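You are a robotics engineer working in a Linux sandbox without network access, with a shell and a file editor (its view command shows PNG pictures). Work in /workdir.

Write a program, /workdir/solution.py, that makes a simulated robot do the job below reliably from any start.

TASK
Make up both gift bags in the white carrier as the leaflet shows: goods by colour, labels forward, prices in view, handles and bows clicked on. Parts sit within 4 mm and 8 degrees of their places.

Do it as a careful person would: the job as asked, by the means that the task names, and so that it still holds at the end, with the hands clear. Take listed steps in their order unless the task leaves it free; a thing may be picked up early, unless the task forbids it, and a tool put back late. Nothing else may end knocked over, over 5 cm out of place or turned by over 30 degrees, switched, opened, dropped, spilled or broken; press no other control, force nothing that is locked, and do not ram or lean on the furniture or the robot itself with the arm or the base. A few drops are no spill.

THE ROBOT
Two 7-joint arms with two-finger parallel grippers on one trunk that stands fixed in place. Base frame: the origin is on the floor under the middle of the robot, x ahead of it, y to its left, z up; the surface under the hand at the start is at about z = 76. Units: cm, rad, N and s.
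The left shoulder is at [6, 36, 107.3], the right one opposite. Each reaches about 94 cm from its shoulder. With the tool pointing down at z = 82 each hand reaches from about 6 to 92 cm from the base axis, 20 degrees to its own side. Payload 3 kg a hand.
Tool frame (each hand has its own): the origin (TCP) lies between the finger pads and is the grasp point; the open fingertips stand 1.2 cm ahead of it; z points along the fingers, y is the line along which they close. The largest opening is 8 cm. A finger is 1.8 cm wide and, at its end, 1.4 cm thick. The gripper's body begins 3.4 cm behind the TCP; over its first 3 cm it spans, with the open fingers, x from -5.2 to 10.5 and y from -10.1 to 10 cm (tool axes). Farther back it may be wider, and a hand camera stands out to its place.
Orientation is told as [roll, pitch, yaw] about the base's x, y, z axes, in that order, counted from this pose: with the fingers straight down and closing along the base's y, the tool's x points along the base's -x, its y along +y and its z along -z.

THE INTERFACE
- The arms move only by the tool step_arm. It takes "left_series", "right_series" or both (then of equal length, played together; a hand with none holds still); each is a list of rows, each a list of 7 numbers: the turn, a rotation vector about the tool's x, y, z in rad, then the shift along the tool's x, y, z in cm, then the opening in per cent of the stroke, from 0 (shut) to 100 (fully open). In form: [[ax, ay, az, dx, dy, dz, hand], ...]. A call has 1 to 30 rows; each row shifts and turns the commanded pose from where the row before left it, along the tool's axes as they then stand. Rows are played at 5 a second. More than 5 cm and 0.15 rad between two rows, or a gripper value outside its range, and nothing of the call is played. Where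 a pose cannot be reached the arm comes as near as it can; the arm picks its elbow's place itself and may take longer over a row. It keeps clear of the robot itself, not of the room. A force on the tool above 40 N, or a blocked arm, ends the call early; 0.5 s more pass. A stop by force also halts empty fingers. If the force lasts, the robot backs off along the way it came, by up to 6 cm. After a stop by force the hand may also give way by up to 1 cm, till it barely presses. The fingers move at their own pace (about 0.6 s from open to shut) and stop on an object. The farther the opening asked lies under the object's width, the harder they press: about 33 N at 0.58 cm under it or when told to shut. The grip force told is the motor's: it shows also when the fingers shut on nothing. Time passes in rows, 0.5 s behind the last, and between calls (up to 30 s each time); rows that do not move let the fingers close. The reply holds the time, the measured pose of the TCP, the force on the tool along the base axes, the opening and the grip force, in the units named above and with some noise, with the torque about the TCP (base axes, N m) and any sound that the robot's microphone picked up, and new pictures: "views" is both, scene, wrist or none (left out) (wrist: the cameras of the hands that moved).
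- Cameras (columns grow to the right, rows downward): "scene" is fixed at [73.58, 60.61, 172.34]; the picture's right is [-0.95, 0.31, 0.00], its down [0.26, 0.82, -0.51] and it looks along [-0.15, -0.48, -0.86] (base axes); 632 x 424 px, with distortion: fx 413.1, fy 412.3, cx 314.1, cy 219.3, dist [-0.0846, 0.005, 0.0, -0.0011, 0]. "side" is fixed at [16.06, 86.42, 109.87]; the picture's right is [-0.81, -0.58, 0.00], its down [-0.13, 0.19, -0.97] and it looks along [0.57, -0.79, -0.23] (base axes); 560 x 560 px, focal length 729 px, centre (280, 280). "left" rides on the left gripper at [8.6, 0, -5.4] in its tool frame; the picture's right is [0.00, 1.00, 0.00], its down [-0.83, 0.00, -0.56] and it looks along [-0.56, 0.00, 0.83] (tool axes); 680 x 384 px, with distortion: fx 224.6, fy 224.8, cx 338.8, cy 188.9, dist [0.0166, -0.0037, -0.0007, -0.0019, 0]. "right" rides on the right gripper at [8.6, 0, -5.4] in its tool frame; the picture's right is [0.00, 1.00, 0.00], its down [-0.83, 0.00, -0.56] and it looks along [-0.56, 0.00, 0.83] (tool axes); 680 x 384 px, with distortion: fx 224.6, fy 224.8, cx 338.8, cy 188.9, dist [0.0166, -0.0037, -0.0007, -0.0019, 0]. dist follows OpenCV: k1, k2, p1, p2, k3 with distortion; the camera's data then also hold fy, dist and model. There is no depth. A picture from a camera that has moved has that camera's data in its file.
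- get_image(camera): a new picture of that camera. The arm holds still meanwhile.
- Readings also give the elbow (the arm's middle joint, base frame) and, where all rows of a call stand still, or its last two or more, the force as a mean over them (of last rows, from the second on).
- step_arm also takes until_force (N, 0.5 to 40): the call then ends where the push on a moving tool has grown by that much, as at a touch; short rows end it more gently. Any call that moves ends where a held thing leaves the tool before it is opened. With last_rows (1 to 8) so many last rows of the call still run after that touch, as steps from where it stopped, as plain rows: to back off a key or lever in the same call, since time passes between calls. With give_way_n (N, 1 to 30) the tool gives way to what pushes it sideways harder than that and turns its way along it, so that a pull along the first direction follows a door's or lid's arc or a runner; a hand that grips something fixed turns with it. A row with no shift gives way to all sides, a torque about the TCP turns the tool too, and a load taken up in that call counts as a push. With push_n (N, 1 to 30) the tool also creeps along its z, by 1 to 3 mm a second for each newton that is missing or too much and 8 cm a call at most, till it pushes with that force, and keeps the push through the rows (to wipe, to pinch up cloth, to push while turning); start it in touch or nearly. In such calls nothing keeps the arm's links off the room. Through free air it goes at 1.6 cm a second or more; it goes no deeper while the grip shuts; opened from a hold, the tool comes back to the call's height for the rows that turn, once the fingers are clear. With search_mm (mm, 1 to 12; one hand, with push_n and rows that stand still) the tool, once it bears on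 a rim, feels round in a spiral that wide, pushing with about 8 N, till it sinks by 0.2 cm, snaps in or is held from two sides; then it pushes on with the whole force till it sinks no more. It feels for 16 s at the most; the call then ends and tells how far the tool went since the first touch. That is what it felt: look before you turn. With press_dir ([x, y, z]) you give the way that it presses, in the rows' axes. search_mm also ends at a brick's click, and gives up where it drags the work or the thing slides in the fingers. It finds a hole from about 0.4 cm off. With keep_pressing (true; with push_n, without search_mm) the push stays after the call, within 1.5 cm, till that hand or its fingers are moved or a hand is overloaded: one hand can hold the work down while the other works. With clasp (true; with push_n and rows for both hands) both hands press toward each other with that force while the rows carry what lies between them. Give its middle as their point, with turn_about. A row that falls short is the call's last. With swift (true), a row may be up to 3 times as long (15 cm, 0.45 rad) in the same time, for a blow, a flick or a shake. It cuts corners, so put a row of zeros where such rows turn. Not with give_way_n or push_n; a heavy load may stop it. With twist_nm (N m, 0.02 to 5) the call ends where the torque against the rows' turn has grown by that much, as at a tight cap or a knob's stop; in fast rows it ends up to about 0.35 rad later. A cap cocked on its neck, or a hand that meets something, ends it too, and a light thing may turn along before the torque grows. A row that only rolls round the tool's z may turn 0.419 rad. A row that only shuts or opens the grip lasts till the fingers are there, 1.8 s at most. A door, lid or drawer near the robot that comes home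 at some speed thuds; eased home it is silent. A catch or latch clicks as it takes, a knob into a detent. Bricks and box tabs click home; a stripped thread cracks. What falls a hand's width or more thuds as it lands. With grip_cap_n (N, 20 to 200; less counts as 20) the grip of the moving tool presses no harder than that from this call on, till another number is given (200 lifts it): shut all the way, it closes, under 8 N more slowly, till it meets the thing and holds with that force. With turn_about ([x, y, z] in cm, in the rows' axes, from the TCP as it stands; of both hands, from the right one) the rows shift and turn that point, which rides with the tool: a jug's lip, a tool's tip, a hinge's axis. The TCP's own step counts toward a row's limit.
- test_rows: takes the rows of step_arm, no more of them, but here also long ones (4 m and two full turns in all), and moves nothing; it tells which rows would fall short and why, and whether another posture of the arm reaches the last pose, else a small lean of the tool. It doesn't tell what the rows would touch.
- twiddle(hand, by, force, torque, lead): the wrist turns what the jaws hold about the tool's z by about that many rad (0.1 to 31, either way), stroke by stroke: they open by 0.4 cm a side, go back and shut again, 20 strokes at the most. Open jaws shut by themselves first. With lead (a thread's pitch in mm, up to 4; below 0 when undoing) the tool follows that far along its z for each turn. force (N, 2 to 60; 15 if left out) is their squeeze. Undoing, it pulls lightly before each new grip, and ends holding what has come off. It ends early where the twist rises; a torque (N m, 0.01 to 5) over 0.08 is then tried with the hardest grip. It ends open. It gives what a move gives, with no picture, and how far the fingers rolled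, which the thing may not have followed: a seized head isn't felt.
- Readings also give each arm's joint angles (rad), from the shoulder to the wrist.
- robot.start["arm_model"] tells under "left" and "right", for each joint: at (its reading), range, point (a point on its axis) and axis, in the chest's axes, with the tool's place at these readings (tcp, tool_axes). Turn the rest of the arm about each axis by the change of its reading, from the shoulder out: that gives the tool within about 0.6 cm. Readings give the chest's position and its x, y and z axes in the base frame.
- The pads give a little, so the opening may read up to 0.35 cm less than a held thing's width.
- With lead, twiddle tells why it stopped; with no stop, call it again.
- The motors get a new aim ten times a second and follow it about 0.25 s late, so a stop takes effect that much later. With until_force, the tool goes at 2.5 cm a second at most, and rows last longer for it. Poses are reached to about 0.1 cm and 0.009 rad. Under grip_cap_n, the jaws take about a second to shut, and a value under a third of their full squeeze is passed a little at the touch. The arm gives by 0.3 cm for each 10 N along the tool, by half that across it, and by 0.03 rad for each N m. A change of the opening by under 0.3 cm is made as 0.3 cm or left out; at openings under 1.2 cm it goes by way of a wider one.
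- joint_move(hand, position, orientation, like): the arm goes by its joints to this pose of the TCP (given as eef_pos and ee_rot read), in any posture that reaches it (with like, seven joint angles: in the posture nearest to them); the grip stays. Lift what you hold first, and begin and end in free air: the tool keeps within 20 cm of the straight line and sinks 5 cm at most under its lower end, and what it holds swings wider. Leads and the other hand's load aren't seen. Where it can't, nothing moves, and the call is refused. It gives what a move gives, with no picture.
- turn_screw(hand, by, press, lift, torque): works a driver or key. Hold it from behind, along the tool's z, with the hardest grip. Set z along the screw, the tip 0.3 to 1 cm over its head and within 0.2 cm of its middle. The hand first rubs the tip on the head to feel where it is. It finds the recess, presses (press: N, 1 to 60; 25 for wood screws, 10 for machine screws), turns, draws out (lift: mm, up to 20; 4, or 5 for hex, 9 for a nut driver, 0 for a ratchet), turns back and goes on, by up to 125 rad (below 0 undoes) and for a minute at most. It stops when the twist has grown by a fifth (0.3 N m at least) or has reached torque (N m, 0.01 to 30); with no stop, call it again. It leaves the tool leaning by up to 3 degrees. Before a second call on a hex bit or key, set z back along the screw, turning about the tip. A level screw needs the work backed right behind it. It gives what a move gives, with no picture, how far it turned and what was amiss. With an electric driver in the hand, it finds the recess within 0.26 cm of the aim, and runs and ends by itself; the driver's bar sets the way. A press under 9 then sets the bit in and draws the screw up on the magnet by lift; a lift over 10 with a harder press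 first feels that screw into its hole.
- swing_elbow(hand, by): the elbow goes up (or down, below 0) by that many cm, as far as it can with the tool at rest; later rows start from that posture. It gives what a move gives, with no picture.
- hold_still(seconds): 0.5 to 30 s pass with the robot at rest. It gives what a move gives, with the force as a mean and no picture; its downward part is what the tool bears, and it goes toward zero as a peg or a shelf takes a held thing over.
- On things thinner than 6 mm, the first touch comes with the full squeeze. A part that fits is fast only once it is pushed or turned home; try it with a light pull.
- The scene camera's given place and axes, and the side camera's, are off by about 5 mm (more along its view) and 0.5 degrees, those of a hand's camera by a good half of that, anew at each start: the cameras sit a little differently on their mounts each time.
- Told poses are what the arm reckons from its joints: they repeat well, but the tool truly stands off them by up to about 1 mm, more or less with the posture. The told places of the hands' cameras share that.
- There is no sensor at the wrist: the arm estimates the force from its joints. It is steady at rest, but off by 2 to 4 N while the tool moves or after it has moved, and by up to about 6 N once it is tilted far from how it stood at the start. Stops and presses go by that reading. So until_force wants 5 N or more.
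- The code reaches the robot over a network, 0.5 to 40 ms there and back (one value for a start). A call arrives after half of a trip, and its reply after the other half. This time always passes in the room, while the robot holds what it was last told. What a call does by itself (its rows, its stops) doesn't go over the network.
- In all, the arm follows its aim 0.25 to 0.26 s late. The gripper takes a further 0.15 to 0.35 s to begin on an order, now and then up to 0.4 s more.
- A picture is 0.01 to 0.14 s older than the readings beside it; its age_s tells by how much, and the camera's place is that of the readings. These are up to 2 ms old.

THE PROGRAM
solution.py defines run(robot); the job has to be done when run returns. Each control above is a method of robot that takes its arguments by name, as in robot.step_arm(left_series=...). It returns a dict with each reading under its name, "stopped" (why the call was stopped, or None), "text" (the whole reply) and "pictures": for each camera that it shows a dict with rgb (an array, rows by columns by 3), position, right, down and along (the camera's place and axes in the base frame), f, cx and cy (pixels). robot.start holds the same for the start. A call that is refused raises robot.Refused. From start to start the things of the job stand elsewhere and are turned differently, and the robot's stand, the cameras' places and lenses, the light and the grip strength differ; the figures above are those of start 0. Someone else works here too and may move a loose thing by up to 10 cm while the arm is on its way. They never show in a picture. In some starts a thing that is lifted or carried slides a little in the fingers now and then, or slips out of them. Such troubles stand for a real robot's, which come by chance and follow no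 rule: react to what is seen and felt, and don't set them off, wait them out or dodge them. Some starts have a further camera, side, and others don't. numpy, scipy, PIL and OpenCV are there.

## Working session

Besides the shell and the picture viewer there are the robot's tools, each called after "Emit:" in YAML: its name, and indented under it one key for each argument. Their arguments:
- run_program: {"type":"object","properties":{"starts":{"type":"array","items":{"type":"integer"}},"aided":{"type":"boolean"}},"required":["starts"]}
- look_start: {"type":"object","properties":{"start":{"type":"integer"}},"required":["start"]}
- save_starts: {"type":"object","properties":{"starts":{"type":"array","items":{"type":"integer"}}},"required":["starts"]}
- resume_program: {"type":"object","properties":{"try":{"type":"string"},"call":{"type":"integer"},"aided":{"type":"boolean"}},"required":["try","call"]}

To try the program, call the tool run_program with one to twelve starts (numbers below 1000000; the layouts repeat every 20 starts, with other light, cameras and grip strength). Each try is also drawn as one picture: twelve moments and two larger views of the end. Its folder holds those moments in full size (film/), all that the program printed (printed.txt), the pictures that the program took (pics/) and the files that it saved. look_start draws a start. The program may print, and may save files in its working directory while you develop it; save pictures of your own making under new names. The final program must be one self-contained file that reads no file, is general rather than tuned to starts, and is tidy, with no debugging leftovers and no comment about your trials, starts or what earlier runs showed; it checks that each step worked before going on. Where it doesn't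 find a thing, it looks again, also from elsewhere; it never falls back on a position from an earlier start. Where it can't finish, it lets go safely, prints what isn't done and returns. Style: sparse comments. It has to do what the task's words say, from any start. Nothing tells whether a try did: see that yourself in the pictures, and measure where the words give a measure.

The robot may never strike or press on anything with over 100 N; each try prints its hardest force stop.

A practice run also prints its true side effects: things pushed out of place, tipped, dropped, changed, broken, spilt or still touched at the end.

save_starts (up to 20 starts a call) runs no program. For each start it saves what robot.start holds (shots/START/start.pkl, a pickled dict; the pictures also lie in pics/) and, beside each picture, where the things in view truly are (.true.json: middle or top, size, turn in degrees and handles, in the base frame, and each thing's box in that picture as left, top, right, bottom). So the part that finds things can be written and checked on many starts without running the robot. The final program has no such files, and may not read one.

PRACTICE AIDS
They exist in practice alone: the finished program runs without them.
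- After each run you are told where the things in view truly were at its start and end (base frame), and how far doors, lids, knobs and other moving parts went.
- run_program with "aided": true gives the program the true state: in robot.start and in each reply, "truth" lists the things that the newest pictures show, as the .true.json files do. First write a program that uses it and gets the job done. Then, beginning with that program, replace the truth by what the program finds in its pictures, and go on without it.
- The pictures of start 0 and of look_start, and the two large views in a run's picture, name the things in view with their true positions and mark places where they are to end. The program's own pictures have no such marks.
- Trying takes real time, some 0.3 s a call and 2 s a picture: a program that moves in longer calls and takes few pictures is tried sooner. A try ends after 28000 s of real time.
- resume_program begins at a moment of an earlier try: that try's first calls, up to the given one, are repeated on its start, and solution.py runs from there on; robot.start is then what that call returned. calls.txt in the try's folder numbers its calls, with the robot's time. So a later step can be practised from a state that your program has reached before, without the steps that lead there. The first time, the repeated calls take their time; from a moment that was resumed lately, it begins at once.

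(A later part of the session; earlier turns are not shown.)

```bash
cd /workdir && ls && wc -l src/*.py && cat build.sh
```

```text
build.sh
pics
runs
shots
solution.py
src
start0
tmp
   143 src/a_geom.py
   200 src/b_shapes.py
    67 src/b_templates.py
   157 src/c_parts.py
   172 src/d_sight.py
    12 src/e1.py
    24 src/e2.py
    39 src/e3.py
    41 src/e4.py
    71 src/e5.py
     7 src/e6.py
    52 src/e_calib.py
   258 src/f_find.py
   273 src/g_motion.py
   306 src/h_plan.py
   128 src/i_look.py
   105 src/j_track.py
   314 src/k_work.py
    67 src/m_main.py
   111 src/x_dev.py
    17 src/x_drop.py
    92 src/x_explore.py
    42 src/xlib.py
  2698 total
#!/bin/bash
# build.sh -> final solution.py ; build.sh dev [FILE...] -> with dev helpers ; build.sh resume RUNDIR CALL [FILE...]
cd /workdir
if [ "$1" = dev ]; then shift; cat src/[a-m]_*.py src/x_dev.py "$@" > solution.py
elif [ "$1" = resume ]; then (cat src/[a-m]_*.py src/x_dev.py; echo "RESUME=('/workdir/runs/$2',$3)"; shift 3; cat /dev/null "$@") > solution.py
else cat src/[a-m]_*.py > solution.py; fi
python -c "import ast;ast.parse(open('/workdir/solution.py').read())" && wc -l solution.py
```

```bash
cd /workdir && cat src/k_work.py
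```

```text
# ---------------------------------------------------------------- handling the parts

# How high above its seat a part meets the rim that it has to pass.
ENTRY = {"tote": 1.45, "flag": 2.5, "pouf": 2.5, "gel": 9.05, "mist": 9.05, "handle": 2.55, "bow": 1.2}
CLICKING = ("handle", "bow")
SETBACKS = 4


class Astray(Trouble):
    """A thing is not where it was thought to be."""

    def __init__(self, thing, what):
        super().__init__(f"the {thing.name} {what}")
        self.thing = thing


def grips(arm, grasp):
    least = 0.3 if grasp.use == SHIFTS else 0.45 * grasp.width - 0.03
    return least < arm.width < grasp.width + 0.8


def sidesteps(kind):
    """The small changes of place to try in turn for a part that sticks; the first and the last are none."""
    along, across = ([frame(s * 0.17 * axis) for s in (1, -1)] for axis in (EX, EY))
    about = [turn(EZ, s * (1.3 if kind in ("tote", "handle") else 4)) for s in (1, -1)]
    return [np.eye(4), *across, *(about if kind == "bow" else along), *(across if kind == "bow" else about), np.eye(4)]


class Job:
    def __init__(self, rig):
        self.rig, self.shunned, self.redone, self.doubted, self.inspected = rig, [], [], None, None

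    def measure(self, views, *things, spreads=None):
        return measure(things, views, self.rig.known(*things), spreads)

    def expect(self, views, *things, spreads=None):
        """Measures things that must be there. One that has just been looked into is trusted for once."""
        doubted, self.doubted = self.doubted, None
        for thing in self.measure(views, *things, spreads=spreads):
            if thing is not doubted:
                self.doubted = thing
                raise Astray(thing, "is not where it was")

    def look(self, thing, points, count, distance, views=()):
        """More pictures of a thing, by the nearer free hand if it can take them."""
        rig, found = self.rig, []
        for arm in sorted(rig.arms, key=lambda arm: -arm.side * thing.middle[1]):
            if len(found) < max(2, count - 1) and not arm.load:
                if not arm.other.load:
                    rig.clear(arm)
                found += glances(rig, arm, points, [thing], count - len(found), distance, from_above, [*views, *found])
        return [*views, *found]

    def seek(self, thing):
        """Looks for a thing round where it was last; if it has gone from there, all over the table."""
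        rig, line = self.rig, [thing]
        if thing.pose is None:
            found = find(thing, circuit(rig, 2), rig.known(), fallen=True)
        else:
            while line[0].host:
                line.insert(0, line[0].host)
            for arm in rig.arms:
                if not arm.load:
                    rig.park(arm)
            with rig.wary([lathe([(13, 0), (13, thing.shape.high[2])], BULK, 12)], shift(*thing.middle[:2], TABLE)):
                before, views = line[0].pose, self.look(line[0], ring(*thing.middle[:2], TABLE + 4, 7, 12), 5, 26)
            found = not any(self.measure(views, t) for t in line) and within(line[0], before, 1.5, 180)
            found = found or audit(rig, views + circuit(rig), thing)
        if not found:
            thing.lodge(None)
            thing.pose = None
            raise Trouble(f"the {thing.name} was not found")

    def inspect(self, part):
        """Finds a part's pose anew from close by, for those that can lie in ways that look alike from afar."""
        before, views = part.pose, self.look(part, dots(part), 5, 2.4 * part.shape.radius)
        if not find(part, views, self.rig.known(part)) or not within(part, before, 4, 181):
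            part.put(before)
            self.expect(views, part)
        self.inspected = part.pose

    def take(self, arm, part, grasp):
        """Shuts the hand on a part that it stands off from."""
        rig, goal = self.rig, part.pose @ grasp.frame
        legs = ((STANDOFF - 1.5, 6, None), (1.5, 2.5, 7), (0, 1.5, 6))
        any(rig.creep(arm, goal @ shift(0, 0, -away), speed, until_force=force) for away, speed, force in legs)
        if apart(arm.pose, goal)[0] < 0.4:
            rig.set_jaws(arm, 0)
            if grips(arm, grasp):
                part.lodge(None)
                arm.load, arm.grasp, part.holder = part, grasp, arm
                part.put(part.pose)
                part.squash(arm.width / grasp.width)
                return
        self.shunned.append((arm, grasp))
        rig.set_jaws(arm, grasp.opening)
        rig.slide(arm, goal @ shift(0, 0, -STANDOFF), 6)
        raise Astray(part, "could not be taken")

    def let_go(self, arm):
        arm.disown()
        self.rig.set_jaws(arm, arm.grasp.opening)
        self.rig.slide(arm, arm.aim @ shift(0, 0, -STANDOFF), 6)

    def still_held(self, arm):
        part = arm.load
        if part and not grips(arm, arm.grasp):
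            arm.disown()
            raise Astray(part, "slipped out of the hand")

    def stand_off(self, arm, part, grasp):
        arm.opening = grasp.opening
        if not self.rig.reach(arm, part.pose @ grasp.frame @ shift(0, 0, -STANDOFF)):
            self.shunned.append((arm, grasp))
            raise Trouble(f"no free way for the {arm.name} hand")

    def fetch(self, part, step):
        rig, arm, lift = self.rig, step.arm, lift_of(part)
        rig.clear(arm)
        self.stand_off(arm, part, step.grasp)
        self.expect([rig.shoot(arm)], part, spreads=[GLANCED])
        part.origin = part.pose
        self.take(arm, part, step.grasp)
        rig.must(rig.slide(arm, moved(arm.aim, (0, 0, lift)), 5))
        self.still_held(arm)

    def carry(self, part, pose):
        arm = part.holder
        self.rig.clear(arm)
        self.rig.must(not self.rig.reach(arm, pose @ inv(arm.grip)) and f"no free way for the {part.name}")
        self.still_held(arm)

    def watch(self, part, host=None, drop=0):
        """Measures a held part by pictures from both hands; tells whether it is held much as was thought."""
        rig, arm, before = self.rig, part.holder, part.pose
        things, count, wish = [part, host] if host else [part], 2, from_aside
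        points = np.vstack([dots(part)] + [dots(t, t.shape.high[2] - 3) for t in things[1:]])
        subjects, aiming = things, host and part.kind == "bow"
        if aiming:
            points, subjects, count = apply(part.pose, ring(0, 0, 0.6, 1.2, 16)), [host], 3
            wish = lambda ways: 2 * from_aside(ways) + 1.5 * (ways @ host.pose[:3, 1]) ** 2
        elif part.kind in BOTTLES:
            wish = lambda ways: from_aside(ways) + 1.2 * ways @ part.pose[:3, 1]
        sweep = [Thing("hand", None, moved(arm.pose, (0, 0, -f * drop)), PALM) for f in (0.5, 1)]
        views = [rig.shoot(arm)]
        views += glances(rig, arm.other, points, subjects, count, 17, wish, views, sweep)
        self.still_held(arm)
        if not part.faced:
            self.measure(views, part)
            orient(part, views, rig.known(part))
        self.expect(views, *things)
        if aiming:
            sharpen(part, host, views, rig.known(*things))
        return within(part, before, 1.5, 10)

    def rest(self, part, pose, careful=True):
        rig, arm, lift = self.rig, part.holder, LIFT[part.kind]
        self.carry(part, moved(pose, (0, 0, lift)))
        careful = careful and standing(pose)
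        if careful and not self.watch(part, drop=lift):
            return
        any(rig.creep(arm, moved(pose, (0, 0, height)) @ inv(arm.grip), speed, until_force=6)
            for height, speed in ((lift - 0.5, 2.5), (1, 2.5), (-1, 1)))
        self.let_go(arm)
        part.put(moved(pose, (part.pose - pose)[:3, 3] * (1, 1, 0)))
        if careful:
            self.expect([rig.shoot(a) for a in rig.arms], part)

    def hand_over(self, part, step):
        rig, giver, taker = self.rig, part.holder, part.holder.other
        self.carry(part, step.pose)
        if self.watch(part) and passable(giver.grasp._replace(frame=inv(giver.grip)), step.taken):
            self.stand_off(taker, part, step.taken)
            self.still_held(giver)
            self.expect([rig.shoot(a) for a in rig.arms], part, spreads=[GLANCED])
            self.take(taker, part, step.taken)
            self.let_go(giver)
            self.still_held(taker)

    def lower(self, part, goal):
        """Lets a part down over the goal till it touches; returns how high above the goal that is."""
        rig, arm, entry = self.rig, part.holder, ENTRY[part.kind]
        height = lambda: part.pose[2, 3] - goal[2, 3]
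        for level, speed in ((height(), 2.5), (entry + 1.2, 2.5), (entry + 0.3, 1.5), (entry - 0.8, 1), (0.7, 2.5), (-1, 1)):
            if level < height() + 0.3 and rig.creep(arm, moved(goal, (0, 0, level)) @ inv(arm.grip), speed, until_force=6):
                break
        self.still_held(arm)
        return height()

    def press(self, part, clicks):
        """Presses a part home, harder each time; tells whether it has clicked or else withstands a light pull."""
        rig, arm = self.rig, part.holder
        for force in (13, 21, 31):
            if rig.clicks == clicks:
                rig.slide(arm, moved(arm.aim, (0, 0, -0.4 - force / 12)), 0.8, until_force=force)
        if rig.clicks > clicks:
            return True
        home, loads = arm.pose, []
        for height in (0.1, 1):
            rig.slide(arm, moved(home, (0, 0, height)), 1, still=3)
            loads.append(arm.force[2])
        rig.slide(arm, home, 1, until_force=12)
        return loads[1] < min(loads[0], 0) - 3.5

    def insert(self, part, goal):
        """Lets a lined-up part down into its seat, and presses it home if it is to click; tells whether it went."""
        rig, arm, clicks, least = self.rig, part.holder, self.rig.clicks, np.inf
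        for sidestep in sidesteps(part.kind):
            if np.isfinite(least):
                rig.must(rig.slide(arm, moved(arm.aim, (0, 0, 0.8)), 2.5))
            height = self.lower(part, goal @ sidestep)
            if height < 0.45 or rig.clicks > clicks:
                break
            if height < least - 0.12:
                least, goal = height, goal @ sidestep
        if part.kind in CLICKING:
            return rig.clicks > clicks or -0.7 < height < 0.95 and self.press(part, clicks)
        return -0.7 < height < 0.45

    def seat(self, part, host, seat):
        rig, arm, hover, before = self.rig, part.holder, HOVER[part.kind], host.pose
        self.carry(part, moved(host.pose @ seat, (0, 0, hover)))
        steady = self.watch(part, host, hover)
        host.put(levelled(host.pose))
        if not within(host, before, 0.7, 5):
            host.put(before)
            raise Astray(host, "has moved")
        if steady and not part.faced:
            part.put(part.pose @ turn(EZ, 120 if part.kind == "mist" else 180))
        elif steady:
            goal = host.pose @ seat
            rig.must(rig.creep(arm, moved(goal, (0, 0, hover)) @ inv(arm.grip)))
            try:
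                if not self.insert(part, goal):
                    rig.slide(arm, moved(arm.aim, (0, 0, hover - part.pose[2, 3] + goal[2, 3])), 4)
                    raise Trouble(f"the {part.name} did not go in")
            except Astray:
                print(f"the {part.name} slipped out over its seat")
                part.put(goal)
                rig.set_jaws(arm, arm.grasp.opening)
                rig.slide(arm, arm.aim @ shift(0, 0, -STANDOFF), 6)
                self.verify(part, host, seat, False)
            else:
                self.let_go(arm)
                self.verify(part, host, seat, part.kind in CLICKING)

    def verify(self, part, host, seat, fast):
        """Looks whether a part sits as it should. If it isn't fast, and sits askew, it is to be set anew."""
        part.lodge(host)
        views, left, stood = [self.rig.shoot(a) for a in self.rig.arms], part.pose, host.pose
        for closer in (False, True):
            if closer:
                host.put(stood)
                part.put(left)
                views = self.look(part, dots(part, part.shape.middle[2]), 3, 17, views)
            lost = part in self.measure(views, part, host, spreads=(RELEASED, None))
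            host.put(levelled(host.pose))
            part.placed = fast or not lost and within(part, host.pose @ seat, 0.3 if part.kind == "pouf" else 0.7, 6)
            if part.placed:
                return
        part.placed = part in self.redone and not lost
        self.redone.append(part)
        if lost:
            raise Astray(part, "is not in its seat")

    def advance(self, part, host, seat):
        """Plans a part's way anew, and does the first step of it."""
        vague = part.kind == "bow" or not part.faced or not standing(part.pose)
        if vague and not (part.holder or part.host) and part.pose is not self.inspected:
            self.inspect(part)
        step = plan(self.rig, part, host and host.pose @ seat, self.shunned)
        if step is None:
            raise Astray(part, "cannot be handled as it is")
        if not part.holder:
            self.fetch(part, step)
        elif step.action == "rest":
            self.rest(part, step.pose)
        elif step.action == "pass":
            self.hand_over(part, step)
        else:
            self.seat(part, host, seat)

    def install(self, part, host=None, seat=None):
        """Works a part into its seat or, with no host, onto its foot."""
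        self.shunned, astray, setbacks = [], part if part.pose is None else None, 0
        for _ in range(25):
            try:
                if part.holder and setbacks:
                    self.rig.play(part.holder, [], 3)
                    self.still_held(part.holder)
                if astray and not astray.holder:
                    self.seek(astray)
                astray = None
                if part.placed if host else not part.holder and standing(part.pose):
                    return
                self.advance(part, host, seat)
            except Trouble as trouble:
                print(trouble)
                astray, setbacks = getattr(trouble, "thing", None), setbacks + 1
                if part.pose is None or host and host.pose is None or setbacks > SETBACKS:
                    break
        if part.holder:
            self.put_down(part)

    def put_down(self, part):
        """Frees the hand: at a bare place, or where the part came from, or else on whatever lies below."""
        rig, arm, step = self.rig, part.holder, plan(self.rig, part, None)
        with suppress(Trouble):
            self.rest(part, step.pose if step else part.origin, careful=False)
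        if arm.load:
            rig.slide(arm, moved(arm.aim, (0, 0, TABLE - dots(part)[:, 2].min() - 1)), 2.5, until_force=6)
            self.let_go(arm)
```

```bash
cd /workdir && cat src/m_main.py src/g_motion.py
```

```text
# ---------------------------------------------------------------- the job

Task = namedtuple("Task", "stage parts host seat")


def tasks(rig, named):
    """What the leaflet shows, in its order: for each seat the parts that will do, and the thing that it is in."""
    left, right = colours_shown(named["leaflet"], rig.overview)
    found = [Task(1, [named[f"{colour} tote"]], named["carrier"], pocket)
             for colour, pocket in ((right, POCKETS[1]), (left, POCKETS[0]))]
    order = [(2, kind, colour) for colour in (right, left) for kind in ("flag", "pouf")]
    order += [(stage, kind, colour) for stage, kind in ((3, "gel"), (3, "mist"), (4, "handle"), (5, "bow"))
              for colour in (left, right)]
    for stage, kind, colour in order:
        parts = [t for t in rig.things if t.kind == kind and t.colour in (None, colour)]
        found.append(Task(stage, parts, named[f"{colour} {'handle' if kind == 'bow' else 'tote'}"], SEAT[kind]))
    return found


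def is_done(task):
    return any(part.host is task.host and part.placed for part in task.parts)


def is_ready(task):
    return task.host.pose is not None and (task.host.placed or task.stage == 1)


def handiest(rig, task):
    def cost(part):
        step = part.pose is not None and plan(rig, part, task.host.pose @ task.seat)
        return step.cost if step else np.inf
    free = [part for part in task.parts if part.host is task.host] or [part for part in task.parts if not part.placed]
    return min(free, key=cost) if len(free) > 1 else free[0]


def work(rig, todo):
    job, tries = Job(rig), np.zeros(len(todo))
    # A lying bottle is stood up first, while the bags are not yet in the way.
    for bottle in rig.known():
        if bottle.kind in BOTTLES and not standing(bottle.pose):
            job.install(bottle)
    while True:
        due = [i for i, task in enumerate(todo) if tries[i] < 2 and is_ready(task) and not is_done(task)]
        if not due:
            return
        i = min(due, key=lambda i: (todo[i].stage, tries[i]))
        tries[i] += 1
        job.install(handiest(rig, todo[i]), todo[i].host, todo[i].seat)


def run(robot):
    rig, todo = Rig(robot), []
    try:
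        take_stock(rig)
        named = {t.name: t for t in rig.things}
        rig.must(named["leaflet"].pose is None and "the leaflet was not found")
        todo = tasks(rig, named)
        work(rig, todo)
    except Trouble as trouble:
        print(trouble)
    for arm in rig.arms:
        with suppress(Trouble):
            rig.clear(arm)
    undone = [f"{task.parts[0].name} onto {task.host.name}" for task in todo if not is_done(task)]
    print("Both bags are made up." if todo and not undone else "Not done: " + (", ".join(undone) or "both bags"))


# ---------------------------------------------------------------- moving the arms

class Trouble(Exception):
    """A step did not go as meant."""


class Arm:
    def __init__(self, name):
        self.name, self.side, self.lens = name, 1 if name == "left" else -1, Lens()
        self.home = upright(40, 44 * self.side, 112, 0) @ DOWN
        self.opening = 8.0
        self.aim = self.pose = self.joints = self.width = self.force = self.other = None
        self.load = self.grip = self.grasp = None

    def disown(self):
        if self.load.holder is self:
            self.load.squash(1)
            self.load.holder = None
        self.load = None

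    def bodies(self):
        return [(fingers(round(self.width, 1)), self.pose), (PALM, self.pose)]


def links(hand, q):
    """Tool frames, and the centres of balls that fill the arm behind the hand."""
    T, points, axes = chain(hand, q)
    elbow, wrist, across = points[:, 3], points[:, 5], axes[:, 5]
    balls = [wrist + t * (elbow - wrist) + s * 6 * (1 - t) * across for t in (0, 0.2, 0.4) for s in (-1, 0, 1)]
    balls += [wrist + t * (elbow - wrist) for t in (0.6, 0.8, 1)] + [(wrist + T[:, :3, 3] - 20.7 * T[:, :3, 2]) / 2]
    return T, np.stack(balls, 1)


def strain(q):
    """How awkward postures are: near a joint's end, or with the forearm rolled far."""
    near = np.clip(0.5 - np.minimum(q - JOINT_LOW, JOINT_HIGH - q), 0, None)
    return 10 * (near ** 2).sum(-1) + 0.25 * q[..., 4] ** 2 + 0.3 * q[..., 2] ** 2


class Space:
    """All that one arm has to keep clear of, as points."""
    BALL = 6.5

    def __init__(self, things, arm, other=None):
        """The other arm is given as its tool frame, posture and opening."""
        self.arm, clouds = arm, [apply(t.pose, t.shape.skin) for t in things]
        self.balls = None
        if other:
            clouds += [apply(other[0], shape.skin) for shape in (PALM, fingers(round(other[2], 1)))]
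            self.balls = links(arm.other.name, other[1][None])[1][0]
        self.points = np.vstack(clouds)
        self.tree = cKDTree(self.points)

    def near(self, T, shape):
        return self.points[self.tree.query_ball_point(apply(T, shape.middle), shape.radius + 2, return_sorted=False)]

    def room(self, T, shape):
        """The clearance of a body, up to 3 cm."""
        room = min(shape.clearance(T, self.near(T, shape)), apply(T, shape.corners)[:, 2].min() - TABLE)
        if self.balls is not None:
            room = min(room, shape.clearance(T, self.balls, self.BALL + 4) - self.BALL - 1)
        return room

    def least(self, shape, frames, need):
        """What a body has to spare, beyond the clearance needed, at the tightest of these frames; else zero."""
        spare = np.inf
        for T in frames:
            spare = min(spare, self.room(T, shape) - need)
            if spare <= 0:
                return 0
        return spare

    def ball_room(self, balls):
        room = np.minimum(self.tree.query(balls, distance_upper_bound=self.BALL + 5)[0], balls[..., 2] - TABLE)
        if self.balls is not None:
            room = np.minimum(room, np.linalg.norm(balls[..., None, :] - self.balls, axis=-1).min(-1) - self.BALL - 2)
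        return room - self.BALL

    def arm_room(self, q):
        return self.ball_room(links(self.arm.name, q)[1]).min(1)

    def hand_room(self, T, opening, load=None, sag=0):
        """The clearance of the hand and its load (shape, grip), also if that should slide down by the sag."""
        room = min(self.room(T, PALM), self.room(T, fingers(round(opening, 1))))
        if load:
            room = min(room, self.room(T @ load[1], load[0]))
        if load and sag > 1:
            room = min(room, self.room(shift(0, 0, -sag) @ T @ load[1], load[0]) + 1)
        return room


def pace(frames):
    """The running count of rows that a chain of frames needs."""
    far = np.linalg.norm(np.diff(frames[:, :3, 3], axis=0), axis=1) / 4.0
    wide = np.linalg.norm(rotvec(frames[:-1, :3, :3].transpose(0, 2, 1) @ frames[1:, :3, :3]), axis=1) / 0.125
    return np.r_[0, np.cumsum(np.maximum(far, wide) + 1e-6)]


def eased(rows):
    """Fractions of the way for a move of so many rows, with a gentle start and end."""
    steps = np.ones(int(rows) + 2)
    steps[[0, -1]] = 0.5
    return np.cumsum(steps) / steps.sum()


def between(A, B, fractions):
    turning = rotvec(inv(A) @ B)
    return [frame(A[:3, 3] + f * (B[:3, 3] - A[:3, 3]), A[:3, :3] @ spin(f * turning)) for f in fractions]


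def route(arm, goal, posture, space, brink):
    """Tool frames to the goal along straight legs in joint space that touch nothing, or None."""
    load, opening = arm.load and (arm.load.shape, arm.grip), max(arm.opening, arm.width)
    places = np.array([arm.aim[:3, 3], goal[:3, 3]])
    rooms = np.minimum([space.hand_room(T, opening, load) for T in (arm.aim, goal)], space.arm_room(np.array([arm.joints, posture])))
    if rooms[1] < -0.3:
        return None
    home, legs = postures(arm.name, [arm.home])[0][0], {}

    def leg(a, b, margin, sag):
        key = a.tobytes() + b.tobytes(), margin, sag
        if key not in legs:
            fine = np.linspace(0, 1, 40)
            rows = pace(chain(arm.name, a + fine[:, None] * (b - a))[0])
            q = a + np.interp(np.linspace(0, rows[-1], int(2 * rows[-1]) + 3), rows, fine)[:, None] * (b - a)
            frames = chain(arm.name, q)[0]
            away = frames[:, None, :3, 3] - places
            need = (np.minimum(rooms, margin / 2) - 0.15 + margin / 10 * np.linalg.norm(away, axis=2)).min(1).clip(None, margin)
            sags = np.linalg.norm(away[..., :2], axis=2).min(1).clip(0, sag)
            free = (space.arm_room(q) >= need).all() and all(
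                space.hand_room(frames[i], opening, load, sags[i]) >= need[i] for i in np.argsort(np.arange(len(q)) % 4))
            at = np.interp(eased(rows[-1] * 2 / margin) * rows[-1], rows, fine)
            legs[key] = list(chain(arm.name, a + at[:, None] * (b - a))[0]) if free else None
        return legs[key]

    def escapes(T, q, lifts):
        frames = np.array([moved(T, by) for by in (*lifts, -9 * T[:3, 2], -5 * T[:3, 2])])
        return [q, *solve_arm(arm.name, frames, np.tile(q, (len(frames), 1)), 15)[0]]

    def length(way):
        """A load is kept over the table where that can be done."""
        overhang = bool(load) and np.clip(brink + 4 - chain(arm.name, np.array(way))[0][:, 0, 3], 0, 5).sum()
        return np.linalg.norm(np.diff(way, axis=0) * (2.5, 2.5, 1, 2, 0.7, 1, 0.7), axis=1).sum() + overhang

    usual = [(0, 0, 6), (0, 0, 14), (-10, 0, 5), (-12, 0, 14), (-22, 8 * arm.side, 22), (0, 0, 24)]
    wider = usual + list(itertools.product((-12, -5, 0), (-8, 0, 8), (3, 10)))
    for lifts, *spare in [(usual, 2.0, 3)] + [(wider, 1.2, 3)] * bool(load) + [(wider, 1.2, 0)]:
        ways = [(arm.joints, a, *via, b, posture) for a in escapes(arm.aim, arm.joints, lifts)
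                for b in escapes(goal, posture, lifts) for via in ((), (home,))]
        for way in sorted(ways, key=length):
            pairs = [(a, b) for a, b in zip(way, way[1:]) if np.abs(a - b).max() > 1e-6]
            if all(leg(a, b, *spare) for a, b in pairs[:1] + pairs[:0:-1]):
                return [T for a, b in pairs for T in leg(a, b, *spare)][:-1] + [goal]
    return None


class Rig:
    """The two arms, their cameras, and the things known to be about them."""
    SHORT = "the pose was not reached"

    def __init__(self, robot):
        self.robot, self.things, self.fences, self.overview, self.clicks = robot, [], [], [], 0
        self.brink = 0.0
        self.left, self.right = self.arms = [Arm(h) for h in HANDS]
        self.left.other, self.right.other = self.right, self.left
        self.read(robot.start)
        for arm in self.arms:
            arm.aim = arm.pose

    def read(self, reply):
        self.reply = reply
        self.clicks += sum(line.count("click") + line.count("snap") for line in reply["text"].splitlines() if "heard" in line)
        for arm in self.arms:
            R = Rotation.from_euler("xyz", reply[arm.name + "_ee_rot"]).as_matrix() @ DOWN[:3, :3]
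            arm.pose, arm.joints = frame(reply[arm.name + "_eef_pos"], R), np.array(reply[arm.name + "_joint angles"])
            arm.width, arm.force = reply[arm.name + "_grip_width"], np.array(reply[arm.name + "_ft_force"])
            if arm.load:
                arm.load.pose = arm.pose @ arm.grip

    def call(self, control, **arguments):
        try:
            self.read(getattr(self.robot, control)(**{k: v for k, v in arguments.items() if v is not None}))
        except self.robot.Refused as refusal:
            raise Trouble(f"the robot refused a move: {refusal}") from None

    def known(self, *but):
        return [t for t in self.things if t.pose is not None and t not in but]

    def space(self, arm, *but, alone=False, also=()):
        other = None if alone else (arm.other.pose, arm.other.joints, arm.other.width)
        return Space([*self.known(arm.load, *but), *self.fences, *also], arm, other)

    @contextmanager
    def wary(self, solids, pose=np.eye(4)):
        """Keeps the arms out of a space in which anything may stand."""
        self.fences.append(Thing("unknown", None, pose, Shape(solids, step=2.5)))
        try:
            yield
        finally:
            self.fences.pop()

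    def play(self, arm, path, still=0, **options):
        """Leads the tool through these frames; returns why it stopped early, or None."""
        frames = [arm.aim]
        for T in path:
            count = int(np.divide(apart(frames[-1], T), (4.8, 8.3)).max()) + 1
            frames += between(frames[-1], T, np.arange(1, count + 1) / count)
        frames += frames[-1:] * still
        rows = [[*rotvec(D), *D[:3, 3], arm.opening / 0.08] for D in (inv(A) @ B for A, B in zip(frames, frames[1:]))]
        for i in range(0, len(rows), 30):
            self.call("step_arm", **{arm.name + "_series": np.array(rows[i:i + 30]).tolist()}, **options)
            arm.aim = frames[min(i + 30, len(rows))]
            far, wide = apart(arm.pose, arm.aim)
            if self.reply["stopped"] or far > 1.5 or wide > 5:
                arm.aim = arm.pose
                return self.reply["stopped"] or self.SHORT
        return None

    def slide(self, arm, goal, speed=10.0, **options):
        """A straight move at so many cm a second."""
        far, wide = apart(arm.aim, goal)
        return self.play(arm, between(arm.aim, goal, eased(max(5 * far / speed, wide / 6))), **options)

    def creep(self, arm, goal, speed=4.0, **options):
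        """A straight move that makes up for how far the tool now stands from its aim."""
        return self.slide(arm, goal @ inv(arm.pose) @ arm.aim, speed, **options)

    def must(self, stop):
        if stop:
            raise Trouble(stop)

    def reach(self, arm, goal, posture=None, still=2):
        """Moves round all that is known, if there is a way; tells whether there was."""
        if np.less(apart(arm.aim, goal), (0.01, 0.1)).all():
            return True
        if np.less(apart(arm.aim, goal), (0.6, 3)).all():
            return not self.slide(arm, goal, 3)
        if posture is None:
            posture = next((q[0] for q, ok in (postures(arm.name, [goal], m) for m in (0.08, 0.02)) if ok[0]), None)
        path = None if posture is None else route(arm, goal, posture, self.space(arm), self.brink)
        stop = self.SHORT if path is None else self.play(arm, path, still)
        self.must(stop != self.SHORT and stop)
        return not stop

    def park(self, arm):
        if not self.reach(arm, arm.home, still=0):
            return False
        easy = postures(arm.name, [arm.home])[0][0]
        if np.abs(arm.joints - easy).max() > 0.7 and not arm.load:
            self.call("joint_move", hand=arm.name, position=arm.home[:3, 3].tolist(), orientation=[0, 0, 0], like=easy.tolist())
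            arm.aim = arm.pose
        return True

    def clear(self, arm):
        """Sends the other hand home; this one goes first if it is in the way."""
        return self.park(arm.other) or self.park(arm) and self.park(arm.other)

    def set_jaws(self, arm, opening, **options):
        arm.opening = float(np.clip(opening, 0, 8))
        return self.play(arm, [], 2, **options)

    def shoot(self, arm):
        picture = self.robot.get_image(camera=arm.name)["pictures"][arm.name]
        return View(picture, arm.lens, arm.bodies()[:1] + arm.other.bodies())


def facing(eye, target, roll=0.0, raised=0.0):
    """The tool frame whose camera looks from the eye to the target, seen so many degrees clear of the fingers."""
    along = unit(np.subtract(target, eye))
    right = unit(np.cross(EZ, along))
    return frame(eye, np.array([right, np.cross(along, right), along]).T) @ turn(EZ, roll) @ turn(EX, -raised) @ inv(CAMERA)
```

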